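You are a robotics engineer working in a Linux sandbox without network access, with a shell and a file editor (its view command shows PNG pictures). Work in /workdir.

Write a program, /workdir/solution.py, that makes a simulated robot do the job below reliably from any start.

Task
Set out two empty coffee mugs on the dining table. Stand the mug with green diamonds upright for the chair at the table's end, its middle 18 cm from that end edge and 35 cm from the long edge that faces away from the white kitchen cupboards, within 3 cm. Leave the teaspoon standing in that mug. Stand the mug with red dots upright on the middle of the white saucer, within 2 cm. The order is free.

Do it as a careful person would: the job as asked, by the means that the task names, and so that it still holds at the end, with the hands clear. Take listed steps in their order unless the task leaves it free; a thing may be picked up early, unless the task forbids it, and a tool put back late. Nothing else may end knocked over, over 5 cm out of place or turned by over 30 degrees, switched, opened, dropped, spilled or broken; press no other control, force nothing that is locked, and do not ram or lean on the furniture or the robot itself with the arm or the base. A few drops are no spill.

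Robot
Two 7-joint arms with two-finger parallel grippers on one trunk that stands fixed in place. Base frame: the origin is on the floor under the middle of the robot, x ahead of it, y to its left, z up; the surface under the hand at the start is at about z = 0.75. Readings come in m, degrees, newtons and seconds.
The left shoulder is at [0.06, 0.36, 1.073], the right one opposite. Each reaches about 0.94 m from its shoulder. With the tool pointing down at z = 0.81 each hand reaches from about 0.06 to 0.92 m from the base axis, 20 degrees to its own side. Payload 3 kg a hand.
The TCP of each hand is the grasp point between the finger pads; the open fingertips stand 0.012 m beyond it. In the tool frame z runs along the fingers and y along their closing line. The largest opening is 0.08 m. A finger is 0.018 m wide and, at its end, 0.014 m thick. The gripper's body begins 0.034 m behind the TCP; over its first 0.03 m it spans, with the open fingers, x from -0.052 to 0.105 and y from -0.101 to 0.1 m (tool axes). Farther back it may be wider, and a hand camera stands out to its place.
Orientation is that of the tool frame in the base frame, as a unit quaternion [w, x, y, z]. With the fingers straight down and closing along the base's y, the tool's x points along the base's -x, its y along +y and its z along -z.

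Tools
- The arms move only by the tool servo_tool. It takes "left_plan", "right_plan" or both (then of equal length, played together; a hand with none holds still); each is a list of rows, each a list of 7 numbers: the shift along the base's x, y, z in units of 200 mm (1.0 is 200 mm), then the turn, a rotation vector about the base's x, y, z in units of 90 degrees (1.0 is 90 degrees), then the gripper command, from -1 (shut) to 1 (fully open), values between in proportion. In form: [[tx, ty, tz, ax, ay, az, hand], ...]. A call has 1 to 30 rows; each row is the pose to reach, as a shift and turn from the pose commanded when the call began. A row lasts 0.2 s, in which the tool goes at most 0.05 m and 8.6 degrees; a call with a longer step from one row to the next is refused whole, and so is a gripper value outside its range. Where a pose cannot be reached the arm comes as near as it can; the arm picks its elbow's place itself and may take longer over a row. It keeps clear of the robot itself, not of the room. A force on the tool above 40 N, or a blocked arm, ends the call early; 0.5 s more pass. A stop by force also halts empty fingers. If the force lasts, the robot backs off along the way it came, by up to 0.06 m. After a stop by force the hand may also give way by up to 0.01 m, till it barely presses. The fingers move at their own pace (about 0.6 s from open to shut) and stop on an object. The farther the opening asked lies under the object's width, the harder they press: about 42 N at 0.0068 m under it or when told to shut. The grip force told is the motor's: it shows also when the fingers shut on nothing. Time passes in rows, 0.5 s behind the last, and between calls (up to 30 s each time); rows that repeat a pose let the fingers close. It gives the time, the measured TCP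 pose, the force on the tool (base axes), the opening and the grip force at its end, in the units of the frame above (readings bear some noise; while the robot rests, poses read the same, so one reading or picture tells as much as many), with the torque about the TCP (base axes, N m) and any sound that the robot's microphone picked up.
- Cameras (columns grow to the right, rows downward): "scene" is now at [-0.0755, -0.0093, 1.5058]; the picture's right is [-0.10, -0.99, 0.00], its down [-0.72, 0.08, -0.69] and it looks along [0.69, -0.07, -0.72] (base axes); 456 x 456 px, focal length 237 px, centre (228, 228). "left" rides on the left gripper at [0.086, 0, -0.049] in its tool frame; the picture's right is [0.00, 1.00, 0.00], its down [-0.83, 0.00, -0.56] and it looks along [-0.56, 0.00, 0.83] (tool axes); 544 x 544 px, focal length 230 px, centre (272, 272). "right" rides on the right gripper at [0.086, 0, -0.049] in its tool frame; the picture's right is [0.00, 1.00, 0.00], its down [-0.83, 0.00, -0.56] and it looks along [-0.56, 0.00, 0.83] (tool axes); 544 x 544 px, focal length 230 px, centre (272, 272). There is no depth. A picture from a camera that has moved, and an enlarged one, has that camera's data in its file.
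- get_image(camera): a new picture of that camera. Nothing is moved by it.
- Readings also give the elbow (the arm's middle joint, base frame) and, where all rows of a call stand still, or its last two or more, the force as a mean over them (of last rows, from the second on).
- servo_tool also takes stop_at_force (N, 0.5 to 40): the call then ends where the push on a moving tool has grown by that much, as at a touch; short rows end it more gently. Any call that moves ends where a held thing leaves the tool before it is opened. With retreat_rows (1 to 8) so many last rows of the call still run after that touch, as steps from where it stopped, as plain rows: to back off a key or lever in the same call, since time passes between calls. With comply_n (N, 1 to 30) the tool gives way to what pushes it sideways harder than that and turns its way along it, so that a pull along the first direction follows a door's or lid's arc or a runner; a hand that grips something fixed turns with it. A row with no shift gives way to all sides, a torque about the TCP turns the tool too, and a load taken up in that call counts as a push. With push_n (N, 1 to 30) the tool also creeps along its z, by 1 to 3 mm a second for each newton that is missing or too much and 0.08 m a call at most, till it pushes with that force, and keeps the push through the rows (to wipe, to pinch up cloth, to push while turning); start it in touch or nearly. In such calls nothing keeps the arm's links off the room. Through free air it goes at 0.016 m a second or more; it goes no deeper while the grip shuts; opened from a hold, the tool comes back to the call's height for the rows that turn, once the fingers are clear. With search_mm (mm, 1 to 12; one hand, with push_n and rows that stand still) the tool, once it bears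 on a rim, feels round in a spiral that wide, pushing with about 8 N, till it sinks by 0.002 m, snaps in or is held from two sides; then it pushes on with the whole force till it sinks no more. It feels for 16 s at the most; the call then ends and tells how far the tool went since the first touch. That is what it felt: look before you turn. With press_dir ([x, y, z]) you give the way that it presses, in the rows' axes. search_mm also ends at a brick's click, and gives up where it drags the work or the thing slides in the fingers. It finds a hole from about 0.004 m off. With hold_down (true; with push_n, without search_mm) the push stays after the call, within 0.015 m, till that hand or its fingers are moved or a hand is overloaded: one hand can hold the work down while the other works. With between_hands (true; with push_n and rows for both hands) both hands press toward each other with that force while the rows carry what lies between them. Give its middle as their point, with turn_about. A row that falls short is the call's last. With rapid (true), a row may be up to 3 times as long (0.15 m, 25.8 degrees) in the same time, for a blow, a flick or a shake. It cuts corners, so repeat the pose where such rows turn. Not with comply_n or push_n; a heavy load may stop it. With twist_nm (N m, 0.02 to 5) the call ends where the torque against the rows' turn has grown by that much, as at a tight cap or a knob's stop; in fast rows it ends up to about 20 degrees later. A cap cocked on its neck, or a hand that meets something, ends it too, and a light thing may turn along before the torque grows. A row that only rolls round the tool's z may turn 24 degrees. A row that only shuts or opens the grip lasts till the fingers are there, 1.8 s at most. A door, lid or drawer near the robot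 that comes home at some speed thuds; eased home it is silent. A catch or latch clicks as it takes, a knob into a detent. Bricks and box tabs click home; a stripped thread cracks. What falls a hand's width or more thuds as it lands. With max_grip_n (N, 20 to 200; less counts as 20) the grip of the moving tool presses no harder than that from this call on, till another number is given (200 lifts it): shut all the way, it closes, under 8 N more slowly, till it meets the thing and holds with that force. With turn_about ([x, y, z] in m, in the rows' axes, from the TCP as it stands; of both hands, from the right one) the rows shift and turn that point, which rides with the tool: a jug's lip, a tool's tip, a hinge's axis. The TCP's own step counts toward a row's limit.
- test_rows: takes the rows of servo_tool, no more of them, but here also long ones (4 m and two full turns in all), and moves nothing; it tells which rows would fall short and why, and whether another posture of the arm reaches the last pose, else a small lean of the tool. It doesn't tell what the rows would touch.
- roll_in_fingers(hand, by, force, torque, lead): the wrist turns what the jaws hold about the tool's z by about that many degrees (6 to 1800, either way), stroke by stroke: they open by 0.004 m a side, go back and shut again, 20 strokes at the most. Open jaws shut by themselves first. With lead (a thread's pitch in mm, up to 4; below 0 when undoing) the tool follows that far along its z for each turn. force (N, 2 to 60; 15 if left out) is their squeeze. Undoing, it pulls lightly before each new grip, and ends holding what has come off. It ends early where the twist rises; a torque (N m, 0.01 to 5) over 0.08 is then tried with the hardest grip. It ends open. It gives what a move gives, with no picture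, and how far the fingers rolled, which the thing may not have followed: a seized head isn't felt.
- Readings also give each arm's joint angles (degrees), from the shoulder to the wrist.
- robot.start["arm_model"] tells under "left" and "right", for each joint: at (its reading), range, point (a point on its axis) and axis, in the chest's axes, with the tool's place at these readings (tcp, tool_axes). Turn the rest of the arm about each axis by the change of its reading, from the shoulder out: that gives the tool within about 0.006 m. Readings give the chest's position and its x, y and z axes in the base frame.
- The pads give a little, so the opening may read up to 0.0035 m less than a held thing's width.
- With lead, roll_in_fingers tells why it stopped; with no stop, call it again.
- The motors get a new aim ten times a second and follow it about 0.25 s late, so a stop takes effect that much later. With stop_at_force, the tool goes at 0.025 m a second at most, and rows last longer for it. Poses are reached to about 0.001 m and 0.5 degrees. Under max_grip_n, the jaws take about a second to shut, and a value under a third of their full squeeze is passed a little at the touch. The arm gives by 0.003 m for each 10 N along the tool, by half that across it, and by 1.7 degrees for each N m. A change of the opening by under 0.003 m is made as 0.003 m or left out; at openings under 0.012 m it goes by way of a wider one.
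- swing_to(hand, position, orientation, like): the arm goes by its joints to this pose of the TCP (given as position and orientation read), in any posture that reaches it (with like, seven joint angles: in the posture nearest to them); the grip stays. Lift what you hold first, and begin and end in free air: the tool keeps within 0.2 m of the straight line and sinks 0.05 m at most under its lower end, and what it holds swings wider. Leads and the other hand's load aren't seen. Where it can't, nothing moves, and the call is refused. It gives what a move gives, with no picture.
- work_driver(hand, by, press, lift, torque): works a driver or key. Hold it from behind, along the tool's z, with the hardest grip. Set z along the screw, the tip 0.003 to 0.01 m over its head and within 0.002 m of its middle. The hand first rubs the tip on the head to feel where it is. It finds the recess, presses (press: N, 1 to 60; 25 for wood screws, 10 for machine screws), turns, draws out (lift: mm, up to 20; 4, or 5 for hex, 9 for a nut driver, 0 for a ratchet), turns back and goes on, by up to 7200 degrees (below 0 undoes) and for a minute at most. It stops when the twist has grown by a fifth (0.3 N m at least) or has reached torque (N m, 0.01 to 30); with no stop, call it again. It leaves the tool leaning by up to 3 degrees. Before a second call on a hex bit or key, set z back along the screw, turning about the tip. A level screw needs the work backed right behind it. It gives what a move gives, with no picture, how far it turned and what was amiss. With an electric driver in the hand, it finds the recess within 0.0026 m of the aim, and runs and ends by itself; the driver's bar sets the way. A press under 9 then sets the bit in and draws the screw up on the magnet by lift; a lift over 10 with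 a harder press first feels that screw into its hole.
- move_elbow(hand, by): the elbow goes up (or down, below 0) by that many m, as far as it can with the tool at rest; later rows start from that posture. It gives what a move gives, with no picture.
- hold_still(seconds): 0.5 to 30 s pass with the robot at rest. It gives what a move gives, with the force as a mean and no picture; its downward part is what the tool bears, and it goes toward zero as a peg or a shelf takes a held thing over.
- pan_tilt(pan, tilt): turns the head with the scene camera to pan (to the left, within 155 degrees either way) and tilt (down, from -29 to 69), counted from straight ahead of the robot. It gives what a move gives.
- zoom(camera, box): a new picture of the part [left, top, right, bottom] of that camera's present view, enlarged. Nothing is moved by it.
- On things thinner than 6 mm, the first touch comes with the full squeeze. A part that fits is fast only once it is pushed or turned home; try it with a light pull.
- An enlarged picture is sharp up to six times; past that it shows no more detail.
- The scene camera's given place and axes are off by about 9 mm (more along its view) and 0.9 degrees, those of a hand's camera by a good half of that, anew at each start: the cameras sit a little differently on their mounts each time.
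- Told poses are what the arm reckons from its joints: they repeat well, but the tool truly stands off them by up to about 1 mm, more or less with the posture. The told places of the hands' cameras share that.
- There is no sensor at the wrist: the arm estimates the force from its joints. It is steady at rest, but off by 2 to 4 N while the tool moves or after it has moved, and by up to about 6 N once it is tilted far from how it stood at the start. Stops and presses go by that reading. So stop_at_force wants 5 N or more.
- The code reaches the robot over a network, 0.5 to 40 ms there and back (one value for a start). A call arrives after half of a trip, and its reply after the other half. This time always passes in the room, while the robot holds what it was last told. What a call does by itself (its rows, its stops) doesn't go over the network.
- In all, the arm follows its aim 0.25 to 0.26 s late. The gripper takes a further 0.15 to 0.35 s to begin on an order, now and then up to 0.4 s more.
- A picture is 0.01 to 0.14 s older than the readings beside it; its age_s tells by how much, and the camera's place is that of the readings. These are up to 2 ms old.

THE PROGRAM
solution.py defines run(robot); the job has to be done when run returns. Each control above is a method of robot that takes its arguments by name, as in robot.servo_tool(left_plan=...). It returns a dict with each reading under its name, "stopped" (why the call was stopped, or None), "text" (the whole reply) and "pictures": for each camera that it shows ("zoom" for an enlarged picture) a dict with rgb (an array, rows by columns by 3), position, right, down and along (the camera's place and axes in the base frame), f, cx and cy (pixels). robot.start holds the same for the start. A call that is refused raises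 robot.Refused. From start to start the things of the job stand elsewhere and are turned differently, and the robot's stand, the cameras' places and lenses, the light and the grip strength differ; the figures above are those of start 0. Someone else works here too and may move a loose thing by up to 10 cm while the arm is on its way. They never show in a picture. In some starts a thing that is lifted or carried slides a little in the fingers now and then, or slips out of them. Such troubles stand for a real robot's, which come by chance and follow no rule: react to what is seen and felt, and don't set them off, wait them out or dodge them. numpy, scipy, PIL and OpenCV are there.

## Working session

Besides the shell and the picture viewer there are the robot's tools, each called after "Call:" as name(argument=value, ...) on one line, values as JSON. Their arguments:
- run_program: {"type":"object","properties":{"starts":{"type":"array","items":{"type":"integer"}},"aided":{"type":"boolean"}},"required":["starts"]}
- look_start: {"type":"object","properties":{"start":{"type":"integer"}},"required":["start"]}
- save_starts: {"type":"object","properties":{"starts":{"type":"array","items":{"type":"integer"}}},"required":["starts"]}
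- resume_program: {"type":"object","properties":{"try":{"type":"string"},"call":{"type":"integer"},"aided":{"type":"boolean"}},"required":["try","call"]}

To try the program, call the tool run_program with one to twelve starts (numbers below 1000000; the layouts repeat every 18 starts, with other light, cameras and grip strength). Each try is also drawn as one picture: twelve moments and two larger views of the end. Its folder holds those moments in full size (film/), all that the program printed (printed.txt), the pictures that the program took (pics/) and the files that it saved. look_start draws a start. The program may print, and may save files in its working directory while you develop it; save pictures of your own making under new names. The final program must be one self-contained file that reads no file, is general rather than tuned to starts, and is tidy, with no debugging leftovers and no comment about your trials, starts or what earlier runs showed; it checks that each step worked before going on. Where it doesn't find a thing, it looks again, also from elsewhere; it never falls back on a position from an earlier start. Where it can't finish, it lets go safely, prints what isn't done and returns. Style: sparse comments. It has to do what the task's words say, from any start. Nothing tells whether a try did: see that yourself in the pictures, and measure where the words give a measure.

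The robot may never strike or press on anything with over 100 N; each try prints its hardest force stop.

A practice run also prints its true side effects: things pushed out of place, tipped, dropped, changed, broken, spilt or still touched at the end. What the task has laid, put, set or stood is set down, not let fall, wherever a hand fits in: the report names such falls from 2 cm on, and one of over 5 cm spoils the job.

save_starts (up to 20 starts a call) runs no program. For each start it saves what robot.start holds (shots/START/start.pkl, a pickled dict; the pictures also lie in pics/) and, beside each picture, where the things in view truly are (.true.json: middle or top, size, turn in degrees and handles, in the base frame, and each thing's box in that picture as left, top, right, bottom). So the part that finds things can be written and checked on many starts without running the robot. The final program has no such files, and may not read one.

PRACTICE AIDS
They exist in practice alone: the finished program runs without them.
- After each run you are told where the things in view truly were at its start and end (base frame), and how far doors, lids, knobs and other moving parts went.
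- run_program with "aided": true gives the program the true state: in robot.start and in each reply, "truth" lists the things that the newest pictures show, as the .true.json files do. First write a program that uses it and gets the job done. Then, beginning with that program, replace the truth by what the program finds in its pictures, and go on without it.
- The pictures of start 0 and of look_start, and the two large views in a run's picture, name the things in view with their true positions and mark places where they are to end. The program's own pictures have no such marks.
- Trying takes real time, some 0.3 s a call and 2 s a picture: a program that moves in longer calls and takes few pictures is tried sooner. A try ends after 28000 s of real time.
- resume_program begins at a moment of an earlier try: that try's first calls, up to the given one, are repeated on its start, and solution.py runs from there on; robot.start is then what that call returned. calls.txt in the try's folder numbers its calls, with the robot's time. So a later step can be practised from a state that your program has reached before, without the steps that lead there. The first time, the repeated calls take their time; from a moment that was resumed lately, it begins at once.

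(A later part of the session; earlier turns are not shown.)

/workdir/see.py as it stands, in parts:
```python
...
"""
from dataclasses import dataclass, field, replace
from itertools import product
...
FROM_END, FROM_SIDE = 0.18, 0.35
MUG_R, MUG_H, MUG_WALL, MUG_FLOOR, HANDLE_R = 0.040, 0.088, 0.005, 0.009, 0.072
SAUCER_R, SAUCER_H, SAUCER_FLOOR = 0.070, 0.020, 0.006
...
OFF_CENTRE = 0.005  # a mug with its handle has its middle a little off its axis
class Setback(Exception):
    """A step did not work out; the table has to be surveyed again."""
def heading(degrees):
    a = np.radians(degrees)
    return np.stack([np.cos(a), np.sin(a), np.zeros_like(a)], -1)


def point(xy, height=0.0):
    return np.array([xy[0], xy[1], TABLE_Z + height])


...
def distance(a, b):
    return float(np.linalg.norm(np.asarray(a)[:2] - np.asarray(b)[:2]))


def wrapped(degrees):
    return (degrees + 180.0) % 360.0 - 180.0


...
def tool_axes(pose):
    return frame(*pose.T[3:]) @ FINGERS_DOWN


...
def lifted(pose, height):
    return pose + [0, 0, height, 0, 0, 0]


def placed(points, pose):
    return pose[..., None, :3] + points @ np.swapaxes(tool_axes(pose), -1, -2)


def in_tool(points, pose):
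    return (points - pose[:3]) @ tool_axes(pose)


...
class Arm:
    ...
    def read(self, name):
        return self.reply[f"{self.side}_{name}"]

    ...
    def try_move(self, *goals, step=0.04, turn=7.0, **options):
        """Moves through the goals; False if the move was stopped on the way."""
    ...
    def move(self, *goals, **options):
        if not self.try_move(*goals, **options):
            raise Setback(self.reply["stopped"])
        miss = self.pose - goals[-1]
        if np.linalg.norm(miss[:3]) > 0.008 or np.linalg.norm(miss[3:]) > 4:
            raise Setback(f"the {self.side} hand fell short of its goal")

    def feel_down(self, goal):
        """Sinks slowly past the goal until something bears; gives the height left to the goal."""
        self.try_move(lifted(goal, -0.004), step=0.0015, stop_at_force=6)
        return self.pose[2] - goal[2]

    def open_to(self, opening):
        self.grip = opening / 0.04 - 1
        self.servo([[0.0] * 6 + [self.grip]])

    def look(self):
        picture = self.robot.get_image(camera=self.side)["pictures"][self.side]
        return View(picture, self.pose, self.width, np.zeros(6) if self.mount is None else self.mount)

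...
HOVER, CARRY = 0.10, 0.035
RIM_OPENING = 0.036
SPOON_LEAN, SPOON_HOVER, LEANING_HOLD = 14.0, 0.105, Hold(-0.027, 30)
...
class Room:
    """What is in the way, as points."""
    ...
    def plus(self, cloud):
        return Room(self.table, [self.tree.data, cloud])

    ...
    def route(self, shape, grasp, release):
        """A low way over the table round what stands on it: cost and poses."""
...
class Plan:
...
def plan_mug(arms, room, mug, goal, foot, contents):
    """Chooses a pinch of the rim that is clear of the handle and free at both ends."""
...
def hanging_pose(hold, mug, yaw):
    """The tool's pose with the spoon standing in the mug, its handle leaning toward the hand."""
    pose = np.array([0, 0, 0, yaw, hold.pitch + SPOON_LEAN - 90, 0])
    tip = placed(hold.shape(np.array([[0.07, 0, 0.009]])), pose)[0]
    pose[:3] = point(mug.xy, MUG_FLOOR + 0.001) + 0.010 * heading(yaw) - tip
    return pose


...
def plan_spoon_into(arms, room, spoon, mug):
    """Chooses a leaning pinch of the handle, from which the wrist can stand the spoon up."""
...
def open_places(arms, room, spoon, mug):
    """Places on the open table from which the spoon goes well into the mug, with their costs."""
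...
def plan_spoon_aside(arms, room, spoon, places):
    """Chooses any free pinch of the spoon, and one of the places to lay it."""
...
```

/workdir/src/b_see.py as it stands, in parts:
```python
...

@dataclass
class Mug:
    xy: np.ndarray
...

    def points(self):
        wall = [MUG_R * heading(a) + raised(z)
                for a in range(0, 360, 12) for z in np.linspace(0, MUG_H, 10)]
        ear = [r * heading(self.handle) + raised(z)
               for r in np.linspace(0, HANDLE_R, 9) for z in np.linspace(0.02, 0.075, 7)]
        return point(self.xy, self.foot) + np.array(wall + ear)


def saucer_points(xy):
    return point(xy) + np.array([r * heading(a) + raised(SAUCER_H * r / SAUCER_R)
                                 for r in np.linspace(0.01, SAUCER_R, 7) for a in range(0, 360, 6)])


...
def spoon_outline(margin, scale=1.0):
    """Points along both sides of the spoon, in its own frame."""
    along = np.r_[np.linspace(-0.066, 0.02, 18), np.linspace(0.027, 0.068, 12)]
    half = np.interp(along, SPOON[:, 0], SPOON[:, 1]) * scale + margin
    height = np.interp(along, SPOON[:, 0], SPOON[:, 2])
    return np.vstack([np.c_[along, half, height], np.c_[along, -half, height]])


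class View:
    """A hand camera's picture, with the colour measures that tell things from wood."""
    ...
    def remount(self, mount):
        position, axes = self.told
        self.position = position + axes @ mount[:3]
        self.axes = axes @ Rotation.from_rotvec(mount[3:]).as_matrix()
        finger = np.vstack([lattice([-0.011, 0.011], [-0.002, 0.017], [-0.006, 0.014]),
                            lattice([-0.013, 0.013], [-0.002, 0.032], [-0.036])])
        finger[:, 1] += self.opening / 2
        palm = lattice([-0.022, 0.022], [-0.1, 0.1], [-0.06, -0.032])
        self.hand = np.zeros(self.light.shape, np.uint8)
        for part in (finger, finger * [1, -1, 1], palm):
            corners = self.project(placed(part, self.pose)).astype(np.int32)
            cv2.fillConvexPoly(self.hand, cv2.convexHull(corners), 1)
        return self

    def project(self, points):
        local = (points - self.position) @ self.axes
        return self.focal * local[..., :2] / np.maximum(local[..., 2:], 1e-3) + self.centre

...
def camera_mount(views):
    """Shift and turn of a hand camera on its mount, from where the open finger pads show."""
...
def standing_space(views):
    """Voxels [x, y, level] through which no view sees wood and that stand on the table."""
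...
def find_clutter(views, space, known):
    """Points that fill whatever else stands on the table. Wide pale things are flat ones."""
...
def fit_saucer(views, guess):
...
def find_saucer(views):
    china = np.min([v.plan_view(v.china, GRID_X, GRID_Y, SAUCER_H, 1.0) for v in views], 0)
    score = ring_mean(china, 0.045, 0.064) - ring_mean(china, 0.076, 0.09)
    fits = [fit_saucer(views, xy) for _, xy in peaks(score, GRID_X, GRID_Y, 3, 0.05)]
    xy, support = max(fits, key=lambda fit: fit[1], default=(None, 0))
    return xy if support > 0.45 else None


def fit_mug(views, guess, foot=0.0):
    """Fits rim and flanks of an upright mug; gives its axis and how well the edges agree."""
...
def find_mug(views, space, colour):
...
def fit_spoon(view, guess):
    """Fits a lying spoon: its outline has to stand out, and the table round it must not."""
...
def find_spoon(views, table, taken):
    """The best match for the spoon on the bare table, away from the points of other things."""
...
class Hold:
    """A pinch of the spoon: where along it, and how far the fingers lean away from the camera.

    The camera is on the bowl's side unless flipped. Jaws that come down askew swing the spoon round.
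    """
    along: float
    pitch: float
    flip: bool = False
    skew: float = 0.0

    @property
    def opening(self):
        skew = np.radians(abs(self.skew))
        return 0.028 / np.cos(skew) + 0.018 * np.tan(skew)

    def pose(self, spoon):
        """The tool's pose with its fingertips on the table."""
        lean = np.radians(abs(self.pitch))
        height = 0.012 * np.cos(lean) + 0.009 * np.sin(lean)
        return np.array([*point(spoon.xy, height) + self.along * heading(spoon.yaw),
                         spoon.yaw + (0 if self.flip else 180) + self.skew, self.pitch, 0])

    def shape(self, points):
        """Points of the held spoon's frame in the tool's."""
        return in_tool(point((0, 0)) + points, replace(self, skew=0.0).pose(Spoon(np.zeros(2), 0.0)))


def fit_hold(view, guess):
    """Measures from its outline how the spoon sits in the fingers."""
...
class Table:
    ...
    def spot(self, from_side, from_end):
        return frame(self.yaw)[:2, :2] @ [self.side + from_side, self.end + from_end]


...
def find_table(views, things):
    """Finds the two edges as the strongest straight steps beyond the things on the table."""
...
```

View /tmp/a.png

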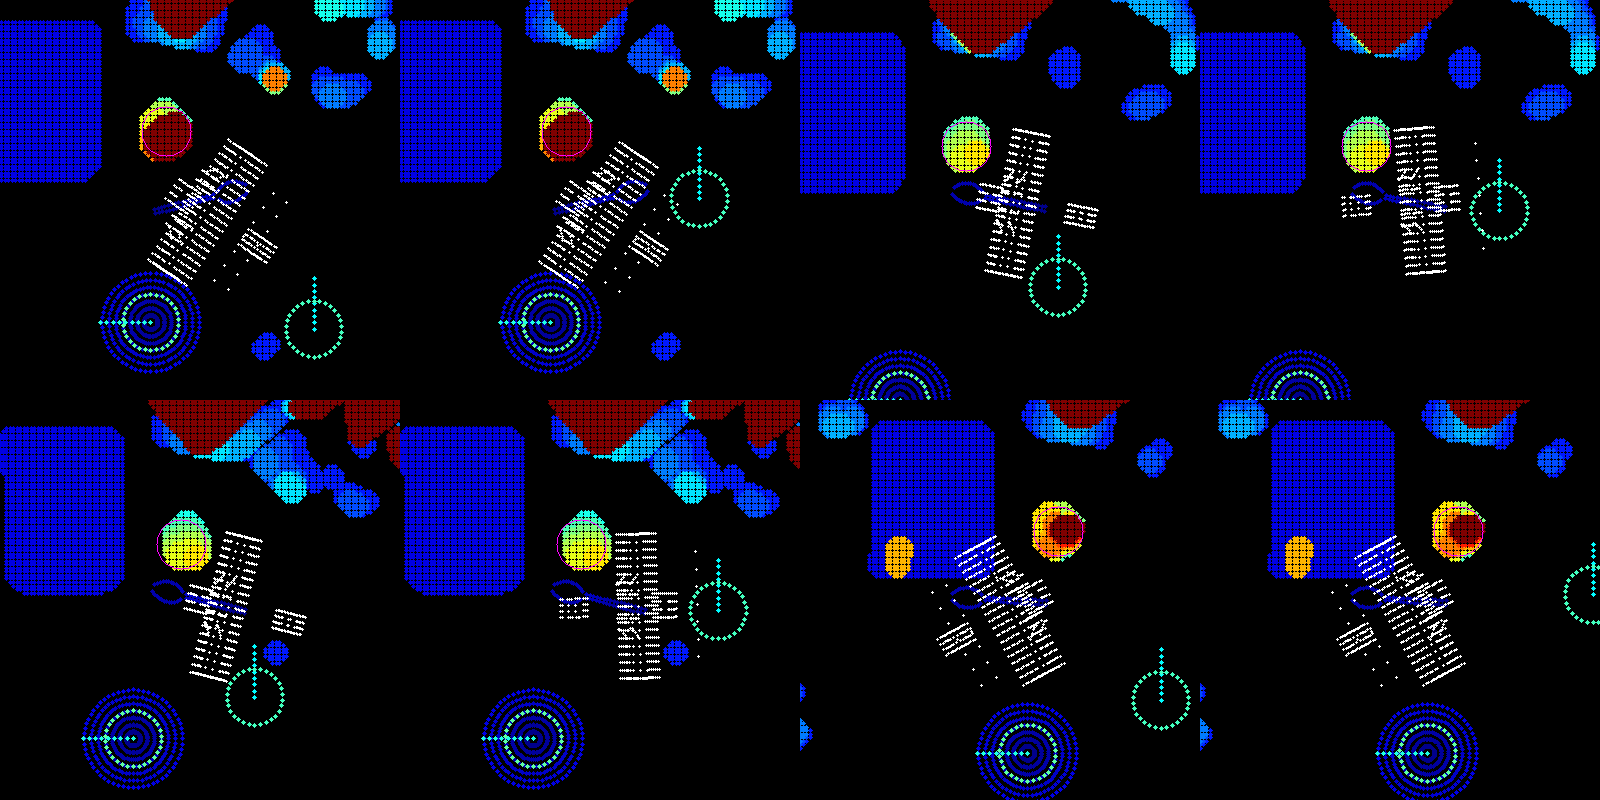

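```bash
cd /workdir && python3 - <<'E'
s=open('src/b_see.py').read()
s=s.replace('''            corners = self.project(placed(part, self.pose)).astype(np.int32)
            cv2.fillConvexPoly(self.hand, cv2.convexHull(corners), 1)
        return self
''','''            self.hide(placed(part, self.pose))
        return self

    def hide(self, points):
        cv2.fillConvexPoly(self.hand, cv2.convexHull(self.project(points).astype(np.int32)), 1)
        return self
''').replace("self.hand","self.hidden")
s=s.replace('''@dataclass
class Hold:''','''def standing_spoon(mug, bearing, along):
    """Points along a spoon that rests on the mug's floor and leans on its rim at this bearing."""
    tip = point(mug.xy, mug.foot + MUG_FLOOR) - 0.02 * heading(bearing)
    rim = point(mug.xy, mug.foot + MUG_H) + (MUG_R - MUG_WALL) * heading(bearing)
    return tip + np.outer(along, (rim - tip) / np.linalg.norm(rim - tip))


def find_standing_spoon(views, mug):
    """The bearing at which a steel handle stands out over the rim, if one does."""
    return None


@dataclass
class Hold:''')
open('src/b_see.py','w').write(s)
E
cat > src/e_job.py <<'E'


# ---------------------------------------------------------------- the job

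VIEWPOINTS = {"left": np.array([[0.66, 0.38, 1.05, -50, 5, 0], [0.68, 0.22, 1.08, 0, 25, 0],
                                [0.50, 0.33, 1.12, 0, 15, 0]]),
              "right": np.array([[0.68, -0.30, 1.05, 50, 5, 0], [0.68, -0.12, 1.08, 0, 25, 0],
                                 [0.50, -0.35, 1.12, 0, 15, 0]])}
CLEAR_Z = 1.0


@dataclass
class Scene:
    table: Table
    clutter: np.ndarray
    saucer: np.ndarray
    dotted: Mug
    diamond: Mug
    spoon: Spoon
    spoon_lean: float

    @property
    def goal(self):
        return self.table.spot(FROM_SIDE, FROM_END)

    def room(self, *without):
        clouds = {"clutter": self.clutter, "saucer": saucer_points(self.saucer),
                  "dotted": self.dotted.points(), "diamond": self.diamond.points(),
                  "spoon": self.spoon.points() if self.spoon else self.contents()}
        return Room(self.table, [cloud for name, cloud in clouds.items() if name not in without])

    def contents(self):
        if self.spoon_lean is None:
            return np.zeros((0, 3))
        return standing_spoon(self.diamond, self.spoon_lean, np.linspace(0, 0.145, 30))

    def undone(self):
        checks = {"dotted": distance(self.dotted.middle, self.saucer) < 0.009,
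                  "diamond": distance(self.diamond.middle, self.goal) < 0.012,
                  "spoon": self.spoon_lean is not None}
        return [name for name, done in checks.items() if not done]


class Job:
    def __init__(self, robot):
        self.arms = [Arm(robot, "left"), Arm(robot, "right")]
        self.table = None

    def park(self):
        for arm in self.arms:
            home, pose = VIEWPOINTS[arm.side][-1], arm.pose
            if np.abs(pose - home)[:3].max() > 0.01:
                above = lifted(pose, max(CLEAR_Z - pose[2], 0))
                arm.try_move(above, step=0.025)
                arm.grip = 1.0
                arm.try_move(home)

    def gather_views(self, shift):
        views = []
        for arm in self.arms:
            own = []
            for pose in VIEWPOINTS[arm.side] + shift * [1, arm.outward, 1, arm.outward, 1, 1]:
                arm.try_move(pose)
                own.append(arm.look())
            if arm.mount is None:
                arm.mount = camera_mount(own)
            views += [v.remount(np.zeros(6) if arm.mount is None else arm.mount) for v in own]
        return views

    def survey(self):
        views = []
        for shift in np.array([[0, 0, 0, 0, 0, 0], [-0.08, -0.04, -0.03, -25, -12, 0]]):
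            views += self.gather_views(shift)
            space, saucer = standing_space(views), find_saucer(views)
            dotted, diamond = find_mug(views, space, "red"), find_mug(views, space, "green")
            if saucer is None or dotted is None or diamond is None:
                continue
            for mug in (dotted, diamond):
                if distance(mug.xy, saucer) < SAUCER_R - MUG_R:
                    mug.foot = SAUCER_FLOOR
                    mug.xy = fit_mug(views, mug.xy, mug.foot)[0]
            self.table = self.table or find_table(views, [saucer, dotted.xy, diamond.xy])
            if self.table is None:
                continue
            known = np.vstack([saucer_points(saucer), dotted.points(), diamond.points()])
            clutter = find_clutter(views, space, known)
            lean = find_standing_spoon(views, diamond)
            spoon = find_spoon(views, self.table, np.vstack([known, clutter])) if lean is None else None
            return Scene(self.table, clutter, saucer, dotted, diamond, spoon, lean)
        raise Setback("a mug, the saucer or the table's edges could not be found")

    def next_step(self, scene):
        undone = scene.undone()
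        if "dotted" in undone:
            plan = plan_mug(self.arms, scene.room("dotted", "saucer"), scene.dotted, scene.saucer,
                            SAUCER_FLOOR, [])
            if plan.arm:
                return self.move_mug(plan, scene.dotted, scene.saucer)
        aside, spoon_cost = Plan(np.inf), 0.0
        if scene.spoon:
            mug = replace(scene.diamond, xy=scene.goal) if "diamond" in undone else scene.diamond
            room = scene.room("spoon", "diamond")
            into = plan_spoon_into(self.arms, room, scene.spoon, mug)
            spoon_cost = into.cost
            if into.cost > 3:
                places = open_places(self.arms, room, scene.spoon, mug)
                aside = plan_spoon_aside(self.arms, scene.room("spoon"), scene.spoon, places)
                if "diamond" in undone:
                    later = plan_spoon_aside(self.arms, room.plus(mug.points()), scene.spoon, places)
                    spoon_cost = min(spoon_cost, later.cost)
            if aside.cost + 1 < spoon_cost:
                return self.lay_spoon_aside(aside, scene.spoon)
            if undone == ["spoon"] and np.isfinite(into.cost):
                return self.stand_spoon(into, scene.spoon, scene.diamond)
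        if "diamond" in undone:
            room = scene.room("diamond") if scene.spoon else scene.room("diamond", "spoon")
            plan = plan_mug(self.arms, room, scene.diamond, scene.goal, 0.0, scene.contents())
            if plan.arm:
                return self.move_mug(plan, scene.diamond)
        if aside.arm:
            return self.lay_spoon_aside(aside, scene.spoon)
        raise Setback("no free way was found for the next step")

    def pick(self, plan, opening, heights, sighted):
        """Comes down on a thing, correcting by a new picture at each height, and grips it."""
        arm, grasp = plan.arm, plan.grasp
        arm.grip = opening / 0.04 - 1
        arm.move(lifted(grasp, 2 * HOVER), lifted(grasp, HOVER))
        for height, allowed in zip(heights, (0.016, 0.008)):
            seen = sighted(arm.look())
            if distance(seen, grasp) > allowed or abs(seen[3] - grasp[3]) > 8:
                raise Setback("the thing has moved")
            grasp = seen
            arm.move(lifted(grasp, height + 0.035), lifted(grasp, height), step=0.01, stop_at_force=8)
        return grasp

    @contextmanager
    def holding(self, arm, grasp, opening):
        """Shuts the hand. After a setback, what it still holds goes back to where it was."""
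        arm.open_to(0.0)
        trail = [lifted(grasp, 0.015)]

        def carry(goal, **options):
            if not 0.002 < arm.width < 0.013:
                raise Setback("the fingers hold nothing")
            arm.move(goal, **{"step": 0.02, "turn": 6.0, **options})
            trail.append(goal)
        try:
            carry(trail[0], step=0.005)
            yield carry
        except Setback:
            if arm.width > 0.002:
                arm.try_move(*trail[::-1], step=0.02, turn=6.0)
                arm.feel_down(np.r_[arm.pose[:2], grasp[2], arm.pose[3:]])
            raise
        finally:
            arm.open_to(opening if arm.width > 0.002 else 0.015)

    def move_mug(self, plan, mug, saucer=None):
        arm, release = plan.arm, plan.release

        def sighted(view):
            xy, support = fit_mug([view], mug.xy, mug.foot)
            if support < 0.3:
                raise Setback("the mug is not where it was seen")
            return plan.grasp + np.r_[xy - mug.xy, 0, 0, 0, 0]
        grasp = self.pick(plan, RIM_OPENING, (0.042, 0.0), sighted)
        with self.holding(arm, grasp, RIM_OPENING) as carry:
            for pose in [np.r_[grasp[:2], plan.route[0][2:]], *plan.route[1:]]:
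                carry(pose)
            if saucer is not None:
                held = placed(in_tool(mug.points(), plan.grasp), arm.pose)
                xy, support = fit_saucer([arm.look().hide(held)], saucer)
                if support < 0.4 or distance(xy, saucer) > 0.014:
                    raise Setback("the saucer is not where it was seen")
                release = release + np.r_[xy - saucer, 0, 0, 0, 0]
            carry(lifted(release, 0.018), step=0.01, stop_at_force=8)
            arm.feel_down(release)

    def pick_spoon(self, plan, spoon):
        def sighted(view):
            seen, support = fit_spoon(view, spoon)
            if support < 0.3:
                raise Setback("the spoon is not where it was seen")
            pose = plan.hold.pose(seen)
            pose[3] = plan.grasp[3] + wrapped(pose[3] - plan.grasp[3])
            return pose
        grasp = self.pick(plan, plan.hold.opening, (0.03, 0.012), sighted)
        plan.arm.try_move(lifted(grasp, 0.0008), step=0.002, stop_at_force=6)
        if plan.arm.pose[2] > grasp[2] + 0.003:
            raise Setback("the fingertips met something above the table")
        return grasp

    def lay_spoon_aside(self, plan, spoon):
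        grasp = self.pick_spoon(plan, spoon)
        with self.holding(plan.arm, grasp, 0.028) as carry:
            for pose in [np.r_[grasp[:2], plan.route[0][2], grasp[3:]], *plan.route[1:]]:
                carry(pose)
            carry(lifted(plan.release, 0.012), step=0.01)
            plan.arm.try_move(lifted(plan.release, 0.001), step=0.002, stop_at_force=6)

    def stand_spoon(self, plan, spoon, mug):
        arm, grasp = plan.arm, self.pick_spoon(plan, spoon)
        with self.holding(arm, grasp, 0.024) as carry:
            carry(lifted(grasp, 0.17))
            carry(lifted(plan.release, SPOON_HOVER))
            view = arm.look()
            hold, support = fit_hold(view, plan.hold)
            if support < 0.5:
                raise Setback("the spoon does not show in the fingers")
            xy, support = fit_mug([view.hide(placed(hold.shape(spoon_outline(0.002)), arm.pose))], mug.xy)
            if support < 0.3 or distance(xy, mug.xy) > 0.014:
                raise Setback("the mug is not where it was seen")
            release = hanging_pose(hold, replace(mug, xy=xy), plan.release[3])
            carry(lifted(release, SPOON_HOVER))
            carry(lifted(release, 0.015), step=0.01, stop_at_force=8)
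            arm.try_move(release, step=0.002, stop_at_force=6)
        back = arm.pose - np.r_[0.06 * tool_axes(arm.pose)[:, 2], 0, 0, 0]
        arm.move(back, step=0.008)


def run(robot):
    job, undone = Job(robot), ["dotted", "diamond", "spoon"]
    for steps_left in range(14, -1, -1):
        job.park()
        try:
            scene = job.survey()
            undone = scene.undone()
            if not undone or not steps_left:
                break
            job.next_step(scene)
        except Setback as setback:
            print("Looking again:", setback)
    job.park()
    print("Not done: " + ", ".join(undone) if undone else "Done.")
E
python3 - <<'E'
s=open('/workdir/src/a_head.py').read()
s=s.replace("from dataclasses import dataclass, field, replace","from contextlib import contextmanager\nfrom dataclasses import dataclass, replace")
open('/workdir/src/a_head.py','w').write(s)
s=open('/workdir/src/b_see.py').read()
s=s.replace('''    def points(self):
        wall =''','''    @property
    def middle(self):
        return self.xy + OFF_CENTRE * heading(self.handle)[:2]

    def points(self):
        wall =''')
open('/workdir/src/b_see.py','w').write(s)
E
cat > debug_tail.py <<'E'


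# ======== DEBUG WRAPPER (development only) ========
import pickle as _pk, sys as _sys, time as _time
np.set_printoptions(precision=3, suppress=True, linewidth=200)
_LOG, _EV = [], []
def _say(*a):
    _EV.append(' '.join(str(x) for x in a))
_look = Arm.look
def _dlook(self):
    r = self.robot.get_image(camera=self.side); p = r["pictures"][self.side]
    _LOG.append(dict(pic=dict(p), pose=self.pose, opening=self.width, side=self.side, tag=_sys._getframe(1).f_code.co_name,
                     truth=r.get('truth') or self.reply.get('truth'), ev=len(_EV), joints=self.read('joint angles')))
    _say('look', len(_LOG)-1, self.side, _LOG[-1]['tag'])
    return View(p, self.pose, self.width, np.zeros(6) if self.mount is None else self.mount)
Arm.look = _dlook
_servo = Arm.servo
def _dservo(self, rows, **o):
    _servo(self, rows, **o)
    _say('  servo', self.side[0], len(rows), 't', self.reply['clock'], self.pose, 'w', self.width, 'F', self.read('ft_force'), 'j', np.round(self.read('joint angles')).astype(int), (self.reply['stopped'] or '')[:90], self.reply.get('sound') or '')
Arm.servo = _dservo
def _wrap(name, show):
    f = globals()[name]
    def g(*a, **k):
        t = _time.process_time(); r = f(*a, **k)
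        if _sys._getframe(1).f_code.co_name not in ('find_mug', 'find_spoon', 'find_saucer', '<genexpr>', '<listcomp>'):
            _say(name, show(r), f'{_time.process_time()-t:.1f}s')
        return r
    globals()[name] = g
def _sp(p): return f"{p.cost:.1f}" + ('' if p.arm is None else f" {p.arm.side} {p.grasp} {p.release} {p.hold or ''}" + (f" lift {p.route[0][2]-p.grasp[2]:.3f} via {p.route[1][:2]}" if p.route else ''))
for _n in ('fit_mug', 'fit_saucer', 'fit_spoon', 'fit_hold', 'find_mug', 'find_saucer', 'find_spoon', 'find_table', 'find_standing_spoon'): _wrap(_n, repr)
for _n in ('plan_mug', 'plan_spoon_into', 'plan_spoon_aside'): _wrap(_n, _sp)
def _step(name):
    f = getattr(Job, name)
    def g(self, plan, *a):
        _say('STEP', name); print(name, f'{plan.cost:.1f}', plan.arm.side[0], end='; ')
        try: return f(self, plan, *a)
        except Setback as e:
            _say('SETBACK', e); raise
    setattr(Job, name, g)
for _n in ('move_mug', 'lay_spoon_aside', 'stand_spoon'): _step(_n)
_init = Job.__init__
def _dinit(self, robot):
    _init(self, robot); globals()['_JOB'] = self
Job.__init__ = _dinit
_run = run
def run(robot):
    try: _run(robot)
    finally:
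        _pk.dump(dict(views=_LOG, mounts={a.side: a.mount for a in _JOB.arms}), open('log.pkl', 'wb'))
        open('events.txt', 'w').write('\n'.join(_EV))
E
cat > build.sh <<'E'
#!/bin/bash
cd /workdir; cat src/[a-e]_*.py > see.py
if [ "$1" = final ]; then cp see.py solution.py; else cat see.py debug_tail.py > solution.py; fi
python3 -c "import solution"
E
chmod +x build.sh
# first trial: stop after the spoon step, since its check is not written yet
sed -i 's/^_run = run$/_ns = Job.next_step\ndef _dns(self, scene):\n    if scene.undone() == ["spoon"] and scene.spoon is None or getattr(self, "stood", 0): raise SystemExit\n    _ns(self, scene); self.stood = any("STEP stand" in e for e in _EV[-40:])\nJob.next_step = _dns\n_run = run/; s/    try: _run(robot)/    try: _run(robot)\n    except SystemExit: pass/' debug_tail.py
./build.sh
```

```text
(no output)
```

Call:
run_program(starts=[5], aided=true)

```text
start 5: the program crashed; ended at 21 s after 16 calls; force stops 0; side effects: none; picture: runs/009_start5/film.png
truly, at the start (base frame, m): diamond mug middle [0.629, -0.252, 0.794], turned 0.0 degrees; east half dining table top top [0.91, 0.3, 0.75], turned -90.0 degrees; teaspoon middle [0.642, -0.051, 0.757], turned -76.0 degrees; dotted mug middle [0.688, 0.158, 0.794], turned 90.0 degrees; saucer middle [0.412, 0.058, 0.761], turned 179.0 degrees; kitchen scale tare button middle [0.764, 0.095, 0.769], slid to -0.0 (shut 0.0, open 0.002); kitchen scale middle [0.85, 0.15, 0.759], turned -90.0 degrees; drinking glass middle [0.8, -0.03, 0.795], turned -90.0 degrees; soda maker head middle [0.994, -0.059, 1.047], slid to 0.0002 (shut 0.0, open 0.052); drinking glass middle [0.7, 0.45, 0.795], turned -90.0 degrees
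truly, at the end (base frame, m): diamond mug middle [0.629, -0.252, 0.794], turned 0.0 degrees; east half dining table top top [0.91, 0.3, 0.75], turned -90.0 degrees; teaspoon middle [0.642, -0.051, 0.757], turned -76.0 degrees; dotted mug middle [0.688, 0.158, 0.794], turned 90.0 degrees; saucer middle [0.412, 0.058, 0.761], turned 179.0 degrees; drinking glass middle [0.7, 0.45, 0.795], turned -90.0 degrees; candle lighter igniter middle [0.699, 0.622, 0.889], slid to -0.0 (shut 0.0, open 0.003); candle lighter gas slider middle [0.679, 0.619, 0.842], slid to 0.0 (shut 0.0, open 0.012)
truly, parts that move: kitchen scale tare button slides from 0 (shut) to 2 (open) mm: -0 at the start, -0 to -0 on the way, -0 at the end; soda maker head slides from 0 (shut) to 52 (open) mm: 0.2 at the start, 0.2 to 0.2 on the way, 0.2 at the end; candle lighter igniter slides from 0 (shut) to 3 (open) mm: -0 at the start, -0 to -0 on the way, -0 at the end; candle lighter gas slider slides from 0 (shut) to 12 (open) mm: 0 at the start, 0 to 0 on the way, 0 at the end; soda maker gas button slides from 0 (shut) to 8 (open) mm: -0 at the start, -0 to -0 on the way, -0 at the end
Traceback (most recent call last):
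  File "solution.py", line 1160, in run
    try: _run(robot)
         ~~~~^^^^^^^
  File "solution.py", line 1099, in run
    scene = job.survey()
  File "solution.py", line 957, in survey
    known = np.vstack([saucer_points(saucer), dotted.points(), diamond.points()])
                                              ~~~~~~~~~~~~~^^
  File "solution.py", line 101, in points
    ear = [r * heading(self.hiddenle) + raised(z)
                       ^^^^^^^^^^^^^
AttributeError: 'Mug' object has no attribute 'hiddenle'
```

```bash
cd /workdir && sed -i 's/self\.hiddenle/self.handle/g' src/*.py && ./build.sh && wc -l src/*
```

```text
   85 src/a_head.py
  465 src/b_see.py
  118 src/c_move.py
  204 src/d_plan.py
  235 src/e_job.py
 1107 total
```

Call:
run_program(starts=[5], aided=true)

```text
start 5: the program ran to its end; ended at 164 s after 101 calls; force stops 0; side effects: none; picture: runs/010_start5/film.png
truly, at the start (base frame, m): diamond mug middle [0.629, -0.252, 0.794], turned 0.0 degrees; east half dining table top top [0.91, 0.3, 0.75], turned -90.0 degrees; teaspoon middle [0.642, -0.051, 0.757], turned -76.0 degrees; dotted mug middle [0.688, 0.158, 0.794], turned 90.0 degrees; saucer middle [0.412, 0.058, 0.761], turned 179.0 degrees; kitchen scale tare button middle [0.764, 0.095, 0.769], slid to -0.0 (shut 0.0, open 0.002); kitchen scale middle [0.85, 0.15, 0.759], turned -90.0 degrees; drinking glass middle [0.8, -0.03, 0.795], turned -90.0 degrees; soda maker head middle [0.994, -0.059, 1.047], slid to 0.0002 (shut 0.0, open 0.052); drinking glass middle [0.7, 0.45, 0.795], turned -90.0 degrees
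truly, at the end (base frame, m): diamond mug middle [0.718, -0.216, 0.794], turned 0.0 degrees; east half dining table top top [0.91, 0.3, 0.75], turned -90.0 degrees; teaspoon middle [0.698, -0.187, 0.824], turned -82.0 degrees; dotted mug middle [0.415, 0.067, 0.802], turned 89.0 degrees; saucer middle [0.412, 0.058, 0.761], turned 179.0 degrees; drinking glass middle [0.7, 0.45, 0.795], turned -90.0 degrees; candle lighter igniter middle [0.699, 0.622, 0.889], slid to -0.0 (shut 0.0, open 0.003); candle lighter gas slider middle [0.679, 0.619, 0.842], slid to 0.0 (shut 0.0, open 0.012)
truly, parts that move: kitchen scale tare button slides from 0 (shut) to 2 (open) mm: -0 at the start, -0 to -0 on the way, -0 at the end; soda maker head slides from 0 (shut) to 52 (open) mm: 0.2 at the start, 0.2 to 0.2 on the way, 0.2 at the end; candle lighter igniter slides from 0 (shut) to 3 (open) mm: -0 at the start, -0 to -0 on the way, -0 at the end; candle lighter gas slider slides from 0 (shut) to 12 (open) mm: 0 at the start, 0 to 0 on the way, 0 at the end; soda maker gas button slides from 0 (shut) to 8 (open) mm: -0 at the start, -0 to -0 on the way, -0 at the end
move_mug 0.1 l; move_mug 0.0 r; stand_spoon 0.0 r;
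```

View /workdir/runs/010_start5/film.png

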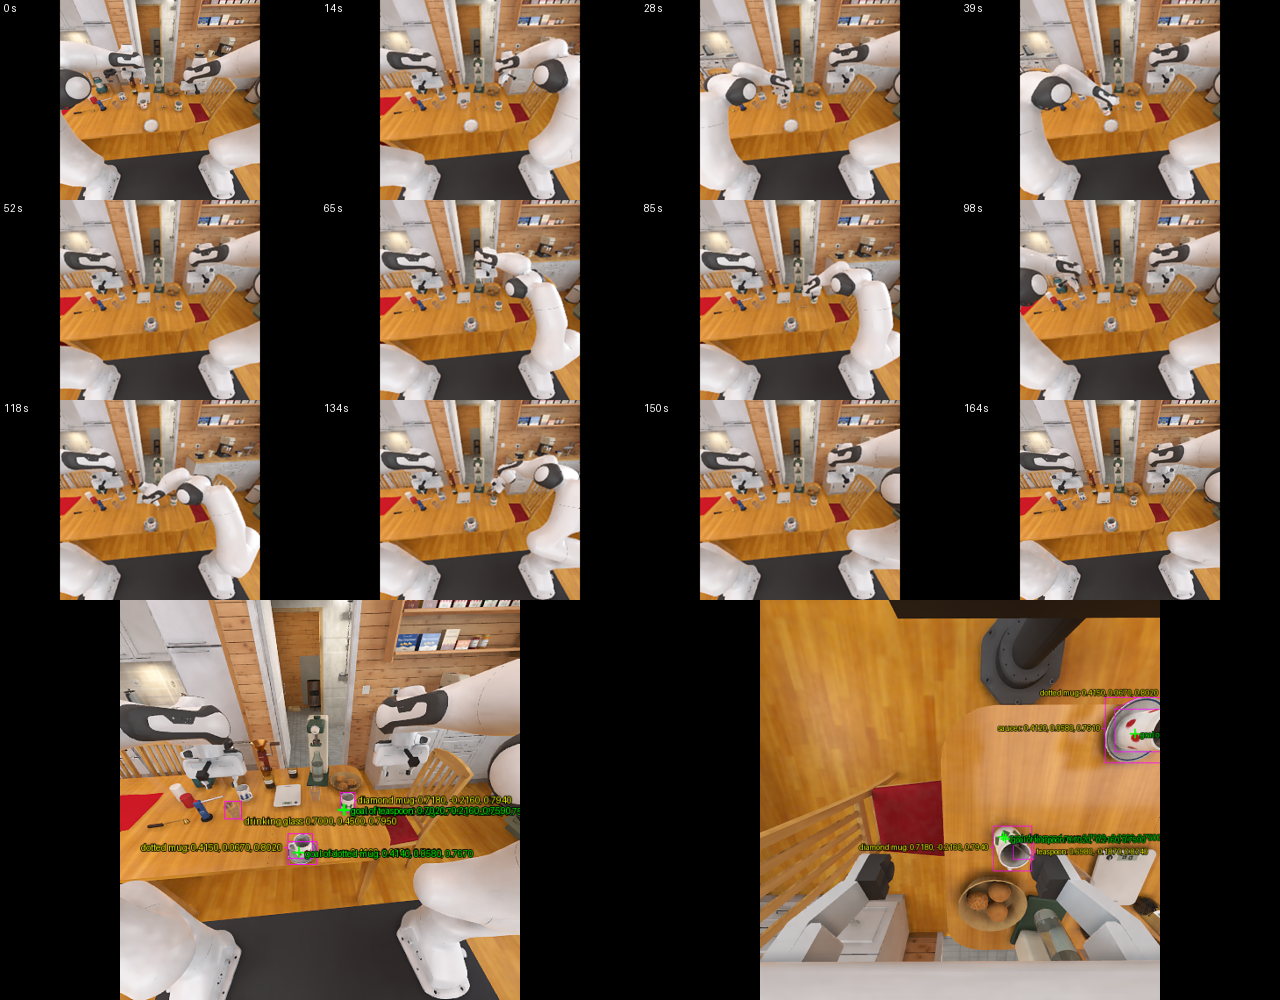

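```bash
cd /workdir && grep -v "gather_views" runs/010_start5/events.txt | cut -c1-210 | awk '/STEP/{p=1} /find_saucer/{p=0} !/servo/||p'
```

```text
find_saucer array([0.418, 0.06 ]) 0.1s
find_mug Mug(xy=array([0.69 , 0.146]), handle=np.float64(92.0), foot=0.0) 0.4s
find_mug Mug(xy=array([ 0.614, -0.249]), handle=np.float64(0.0), foot=0.0) 0.4s
find_table Table(yaw=np.float64(-0.5), side=np.float64(0.36000000000000015), end=np.float64(-0.3919999999999997)) 0.9s
find_standing_spoon None 0.0s
find_spoon Spoon(xy=array([ 0.644, -0.047]), yaw=np.float64(284.25)) 2.5s
plan_mug 0.1 left [ 0.698  0.109  0.82  12.     0.     0.   ] [ 0.425  0.018  0.826 12.     0.     0.   ]  lift 0.035 via [0.562 0.063] 0.8s
STEP move_mug
  servo l 11 t 28.3 [ 0.696  0.11   0.92  12.402  0.012 -0.114] w 0.036 F [-1.6, 0.6, -0.2] j [20 33  1 95 -1 53 34]  
look 6 left pick
fit_mug (array([0.691, 0.144]), 0.5216415032507882) 0.0s
  servo l 7 t 31.3 [ 0.699  0.107  0.862 11.934  0.012 -0.114] w 0.036 F [-1.2, -2.1, 1.0] j [20 38  1 94 -1 47 34]  
look 7 left pick
fit_mug (array([0.69 , 0.143]), 0.6093283149804416) 0.0s
  servo l 5 t 33.6 [ 0.697  0.107  0.821 11.934  0.012 -0.114] w 0.036 F [-1.0, -0.4, -0.8] j [21 42  1 94 -1 43 34]  
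  servo l 1 t 34.7 [ 0.697  0.107  0.821 11.935 -0.071  0.684] w 0.0067 F [-1.1, 1.0, 0.8] j [21 43  1 94 -2 44 35]  
  servo l 3 t 35.9 [ 0.697  0.105  0.835 11.821  0.149 -0.33 ] w 0.0067 F [-0.5, 0.7, -4.9] j [20 41  1 94 -1 44 34]  
  servo l 2 t 36.8 [ 0.697  0.106  0.855 11.934 -0.09  -0.24 ] w 0.0067 F [-0.3, -1.6, -4.6] j [21 39  1 95 -1 46 34]  
  servo l 8 t 39.0 [ 0.562  0.064  0.858 11.934 -0.024  0.228] w 0.0067 F [-1.7, -0.1, -3.9] j [ 28  24   3 120  -2  36  44]  
  servo l 8 t 41.1 [ 0.425  0.018  0.862 12.048 -0.114 -0.012] w 0.0067 F [-1.7, -1.1, -4.1] j [ 36  13   6 138  -3  30  57]  
look 8 left move_mug
fit_saucer (array([0.414, 0.06 ]), 0.9798828125) 0.0s
  servo l 2 t 42.5 [ 0.422  0.018  0.844 12.048 -0.114 -0.012] w 0.0067 F [-0.9, -0.7, -3.0] j [ 37  15   6 138  -4  27  58]  
  servo l 15 t 45.8 [ 0.422  0.017  0.829 11.934 -0.048  0.456] w 0.0067 F [-1.6, 1.0, -3.1] j [ 37  18   6 137  -5  26  59] stopped in row 14 (left hand): the force on the tool changed by as much as was asked;
  servo l 1 t 46.9 [ 0.422  0.017  0.829 12.048  0.012 -0.114] w 0.0357 F [-2.7, 1.0, 0.1] j [ 37  18   6 138  -4  25  58]  
  servo l 7 t 49.0 [ 0.422  0.018  1.    12.048  0.     0.   ] w 0.0357 F [1.6, -0.9, -1.3] j [ 36  -3   8 134   1  50  55]  
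  servo l 9 t 52.1 [ 0.5    0.329  1.12  -0.083 15.174 -0.242] w 0.08 F [-0.5, 0.5, -1.4] j [ 19 -11 -14 121  -1  85   5]  
  servo l 8 t 54.2 [  0.66    0.38    1.05  -49.842   5.131  -0.109] w 0.08 F [-2.0, -2.8, -1.3] j [ 14  12 -16 106  -1  66 -51]  
  servo l 8 t 57.2 [ 0.681  0.221  1.08   0.087 24.821  0.136] w 0.08 F [-3.4, 1.2, -1.2] j [ 22  36 -18  64  13 106   7]  
  servo l 6 t 59.8 [ 0.5    0.33   1.12   0.143 14.932 -0.212] w 0.08 F [-0.9, -1.0, -2.5] j [ 25 -12 -20 121  -2  85   7]  
  servo r 8 t 62.0 [ 0.681 -0.3    1.051 50.208  4.818 -0.02 ] w 0.08 F [-1.0, -0.4, 0.0] j [  6  16   1 100  -4  68 -42]  
  servo r 8 t 64.9 [ 0.678 -0.121  1.079  0.112 25.07   0.025] w 0.08 F [-0.8, 0.1, 0.9] j [ 18  43   1  51   7 110  20]  
  servo r 8 t 67.2 [ 0.5   -0.35   1.12  -0.114 15.174 -0.015] w 0.08 F [-0.5, 0.3, 0.5] j [  8 -11  -6 121  -1  85   2]  
find_saucer array([0.417, 0.059]) 0.1s
find_mug Mug(xy=array([0.414, 0.052]), handle=np.float64(20.0), foot=0.0) 0.3s
find_mug Mug(xy=array([ 0.615, -0.25 ]), handle=np.float64(0.0), foot=0.0) 0.4s
fit_mug (array([0.417, 0.054]), 0.5530529285209221) 0.0s
find_standing_spoon None 0.0s
find_spoon Spoon(xy=array([ 0.644, -0.047]), yaw=np.float64(284.25)) 2.3s
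plan_spoon_into 0.0 right [  0.637  -0.021   0.765 104.25   30.      0.   ] [  0.703  -0.191   0.856 100.    -46.      0.   ] Hold(along=-0.027, pitch=30, flip=False, skew=0) 0.5s
plan_mug 0.0 right [ 0.615 -0.212  0.82   0.     0.     0.   ] [ 0.703 -0.181  0.82   0.     0.     0.   ]  lift 0.035 via [ 0.659 -0.197] 0.8s
STEP move_mug
  servo r 9 t 74.3 [ 0.615 -0.212  0.921 -0.229 -0.115 -0.114] w 0.036 F [-1.8, -0.4, 1.2] j [ 14  16   1 122   0  42  16]  
look 15 right pick
fit_mug (array([ 0.615, -0.252]), 0.8226225962626534) 0.0s
  servo r 7 t 77.3 [ 0.615 -0.215  0.862  0.115 -0.115  0.114] w 0.036 F [-2.2, -0.4, 0.9] j [ 14  22   1 122   0  35  15]  
look 16 right pick
fit_mug (array([ 0.614, -0.252]), 0.7519104171217534) 0.0s
  servo r 5 t 79.5 [ 0.615 -0.215  0.821  0.115 -0.115  0.229] w 0.036 F [-1.1, -1.5, 1.3] j [ 14  27   1 122   0  30  15]  
  servo r 1 t 80.7 [ 0.615 -0.215  0.821  0.114 -0.114 -0.344] w 0.0064 F [-0.9, -2.7, 1.9] j [ 14  27   0 122  -1  31  15]  
  servo r 3 t 81.8 [ 0.614 -0.214  0.834  0.115 -0.     0.344] w 0.0061 F [-0.2, -0.9, -2.9] j [ 14  26   1 122   0  32  15]  
  servo r 2 t 82.8 [ 0.614 -0.214  0.855 -0.458  0.458 -0.002] w 0.0061 F [-0.8, -0.5, -2.8] j [ 14  23   1 122   0  35  15]  
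  servo r 3 t 83.9 [ 0.659 -0.196  0.855  0.115 -0.344  0.229] w 0.0061 F [-1.2, -0.5, -3.1] j [ 14  29   1 112  -1  39  16]  
  servo r 3 t 85.1 [ 0.703 -0.181  0.854  0.114 -0.114 -0.229] w 0.0061 F [-1.7, -0.5, -1.4] j [ 15  36   1 100  -1  44  16]  
  servo r 2 t 86.3 [ 0.704 -0.181  0.839  0.115  0.344  0.   ] w 0.0061 F [-1.2, 0.5, -1.2] j [15 38  1 99 -1 43 16]  
  servo r 16 t 90.0 [ 0.703 -0.18   0.821  0.114 -0.114 -0.344] w 0.0061 F [-0.9, -0.7, -0.6] j [15 40  1 99 -1 41 16] stopped in row 16 (right hand): the force on the tool changed by as much as was asked; the 
  servo r 1 t 91.2 [ 0.703 -0.18   0.821  0.115 -0.229  0.229] w 0.0362 F [-0.6, -0.5, 1.4] j [ 15  40   1 100  -1  41  16]  
  servo r 8 t 93.3 [ 0.703 -0.181  1.     0.115 -0.229  0.229] w 0.0362 F [-0.8, -2.0, -0.6] j [14 24  1 96  0 60 16]  
  servo r 8 t 95.5 [ 0.5   -0.35   1.12  -0.227 14.947 -0.03 ] w 0.08 F [1.2, 0.4, -1.0] j [  6 -11  -4 122   0  85   2]  
  servo l 8 t 98.4 [  0.659   0.38    1.051 -50.111   5.021   0.184] w 0.08 F [-0.2, -1.9, 0.4] j [ 20  12 -22 106   1  66 -52]  
  servo l 8 t 100.8 [ 0.68   0.22   1.079  0.087 24.71   0.136] w 0.08 F [-1.9, 0.3, -2.5] j [ 24  36 -20  65  14 106   6]  
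  servo l 6 t 103.3 [ 0.501  0.329  1.12   0.046 15.401 -0.341] w 0.08 F [-1.4, -1.3, -0.4] j [ 30 -12 -25 121  -3  85   7]  
  servo r 8 t 105.5 [ 0.681 -0.299  1.05  49.999  5.182  0.012] w 0.08 F [-1.6, -1.2, 0.5] j [  7  16  -1  99  -4  68 -42]  
  servo r 8 t 107.7 [ 0.68  -0.12   1.08  -0.038 24.71  -0.36 ] w 0.08 F [-0.3, -1.2, 0.3] j [ 19  43   0  50   8 110  20]  
  servo r 8 t 110.0 [ 0.5   -0.351  1.119  0.212 15.287  0.144] w 0.08 F [0.1, 0.1, 0.5] j [  9 -11  -8 121  -1  85   2]  
find_saucer array([0.417, 0.059]) 0.1s
find_mug Mug(xy=array([0.414, 0.052]), handle=np.float64(28.0), foot=0.0) 0.3s
find_mug Mug(xy=array([ 0.704, -0.212]), handle=np.float64(0.0), foot=0.0) 0.4s
fit_mug (array([0.415, 0.054]), 0.45899281362924893) 0.0s
find_standing_spoon None 0.0s
find_spoon Spoon(xy=array([ 0.644, -0.047]), yaw=np.float64(284.25)) 2.4s
plan_spoon_into 0.0 right [  0.637  -0.021   0.765 104.25   30.      0.   ] [  0.699  -0.185   0.856 100.    -46.      0.   ] Hold(along=-0.027, pitch=30, flip=False, skew=0) 0.5s
STEP stand_spoon
  servo r 19 t 118.3 [  0.637  -0.021   0.866 104.108  29.886   0.066] w 0.0278 F [-0.2, -0.1, -0.5] j [ 32  42   6  87 -34  68 -49]  
look 23 right pick
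fit_spoon (Spoon(xy=array([ 0.642, -0.049]), yaw=np.float64(284.25)), 0.546547722369657) 0.0s
  servo r 8 t 121.8 [  0.635  -0.023   0.795 104.084  29.954   0.153] w 0.0278 F [-1.5, -0.3, -0.7] j [ 33  49   5  86 -36  63 -46]  
look 24 right pick
fit_spoon (Spoon(xy=array([ 0.642, -0.049]), yaw=np.float64(283.5)), 0.4839567220536948) 0.0s
  servo r 6 t 124.6 [  0.636  -0.023   0.777 103.564  30.099  -0.393] w 0.0278 F [-1.2, 0.2, 0.4] j [ 33  52   5  85 -36  62 -45]  
  servo r 6 t 126.3 [  0.636  -0.023   0.766 103.576  29.951   0.184] w 0.0278 F [-1.1, 0.0, 1.3] j [ 33  53   5  84 -36  62 -45]  
  servo r 1 t 127.5 [  0.636  -0.023   0.766 103.576  29.951   0.184] w 0.0067 F [-1.1, 0.1, 1.4] j [ 33  53   5  84 -36  62 -45]  
  servo r 3 t 128.6 [  0.636  -0.023   0.78  103.65   29.773   0.184] w 0.0067 F [-0.6, 0.0, -1.4] j [ 33  51   5  84 -36  62 -45]  
  servo r 8 t 130.8 [  0.636  -0.023   0.934 103.6    30.41   -0.177] w 0.0067 F [-1.6, -0.1, -1.8] j [ 32  36   7  86 -33  74 -51]  
  servo r 13 t 134.1 [  0.699  -0.185   0.961  99.681 -46.089  -0.241] w 0.0067 F [-0.4, 1.4, -0.7] j [ -21   34   30   99   35   60 -114]  
look 25 right stand_spoon
fit_hold (Hold(along=np.float64(-0.029500000000000002), pitch=np.float64(31.5), flip=False, skew=0.0), 0.9448322968659578) 0.2s
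fit_mug (array([ 0.702, -0.213]), 0.9730158891433325) 0.0s
  servo r 1 t 135.0 [  0.698  -0.185   0.962 100.277 -44.488   0.268] w 0.0067 F [-0.8, 0.4, -0.1] j [ -20   33   30   98   33   60 -113]  
  servo r 9 t 139.2 [  0.697  -0.185   0.873 100.277 -44.488   0.268] w 0.0067 F [-0.1, -1.2, 0.5] j [ -18   42   29   99   32   53 -118]  
  servo r 8 t 141.3 [  0.697  -0.186   0.858  99.705 -44.365  -0.276] w 0.0067 F [-0.2, -1.0, 0.6] j [ -18   43   29   99   33   51 -119]  
  servo r 1 t 142.5 [  0.697  -0.185   0.858  99.705 -44.365  -0.276] w 0.0235 F [0.1, 0.1, -0.5] j [ -18   43   29   99   33   51 -119]  
  servo r 8 t 144.6 [  0.704  -0.227   0.901  99.705 -44.365  -0.276] w 0.0235 F [-0.4, 1.5, -0.1] j [ -22   39   28   98   32   58 -118]  
  servo r 4 t 146.0 [  0.704  -0.227   1.     99.624 -44.337  -0.243] w 0.0235 F [-0.5, -1.4, -0.6] j [ -24   30   30   97   32   66 -113]  
  servo r 17 t 149.9 [ 0.499 -0.349  1.12  -0.044 14.818  0.341] w 0.08 F [0.5, -0.4, 1.0] j [-27 -13  26 122   5  85  -4]  
  servo l 8 t 152.8 [  0.659   0.38    1.05  -50.11    4.765   0.177] w 0.08 F [-1.0, 0.0, -1.4] j [ 24  13 -27 106   2  65 -53]  
  servo l 8 t 155.0 [ 0.68   0.22   1.081  0.361 24.958 -0.038] w 0.08 F [-3.5, 0.2, -1.5] j [ 28  37 -26  64  18 107   4]  
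  servo l 6 t 156.8 [ 0.5    0.33   1.119 -0.227 14.947 -0.03 ] w 0.08 F [-1.3, 0.2, -3.5] j [ 38 -13 -32 122  -5  85   9]  
  servo r 8 t 159.1 [ 0.68  -0.299  1.051 50.116  5.07  -0.287] w 0.08 F [-0.9, -0.6, -0.6] j [-20  18  30  99 -13  69 -36]  
  servo r 8 t 161.5 [ 0.68  -0.12   1.079 -0.224 25.07  -0.05 ] w 0.08 F [0.6, 0.5, 0.8] j [  5  46  27  50  -8 110  27]  
  servo r 8 t 163.7 [ 0.501 -0.351  1.121  0.198 14.818  0.257] w 0.08 F [-1.2, 0.3, -0.2] j [-20 -12  19 122   4  85  -2]  
find_saucer array([0.417, 0.059]) 0.1s
find_mug Mug(xy=array([0.414, 0.052]), handle=np.float64(24.0), foot=0.0) 0.3s
find_mug Mug(xy=array([ 0.703, -0.213]), handle=np.float64(0.0), foot=0.0) 0.4s
fit_mug (array([0.417, 0.055]), 0.6067959428182123) 0.0s
find_standing_spoon None 0.0s
find_spoon None 2.8s
```

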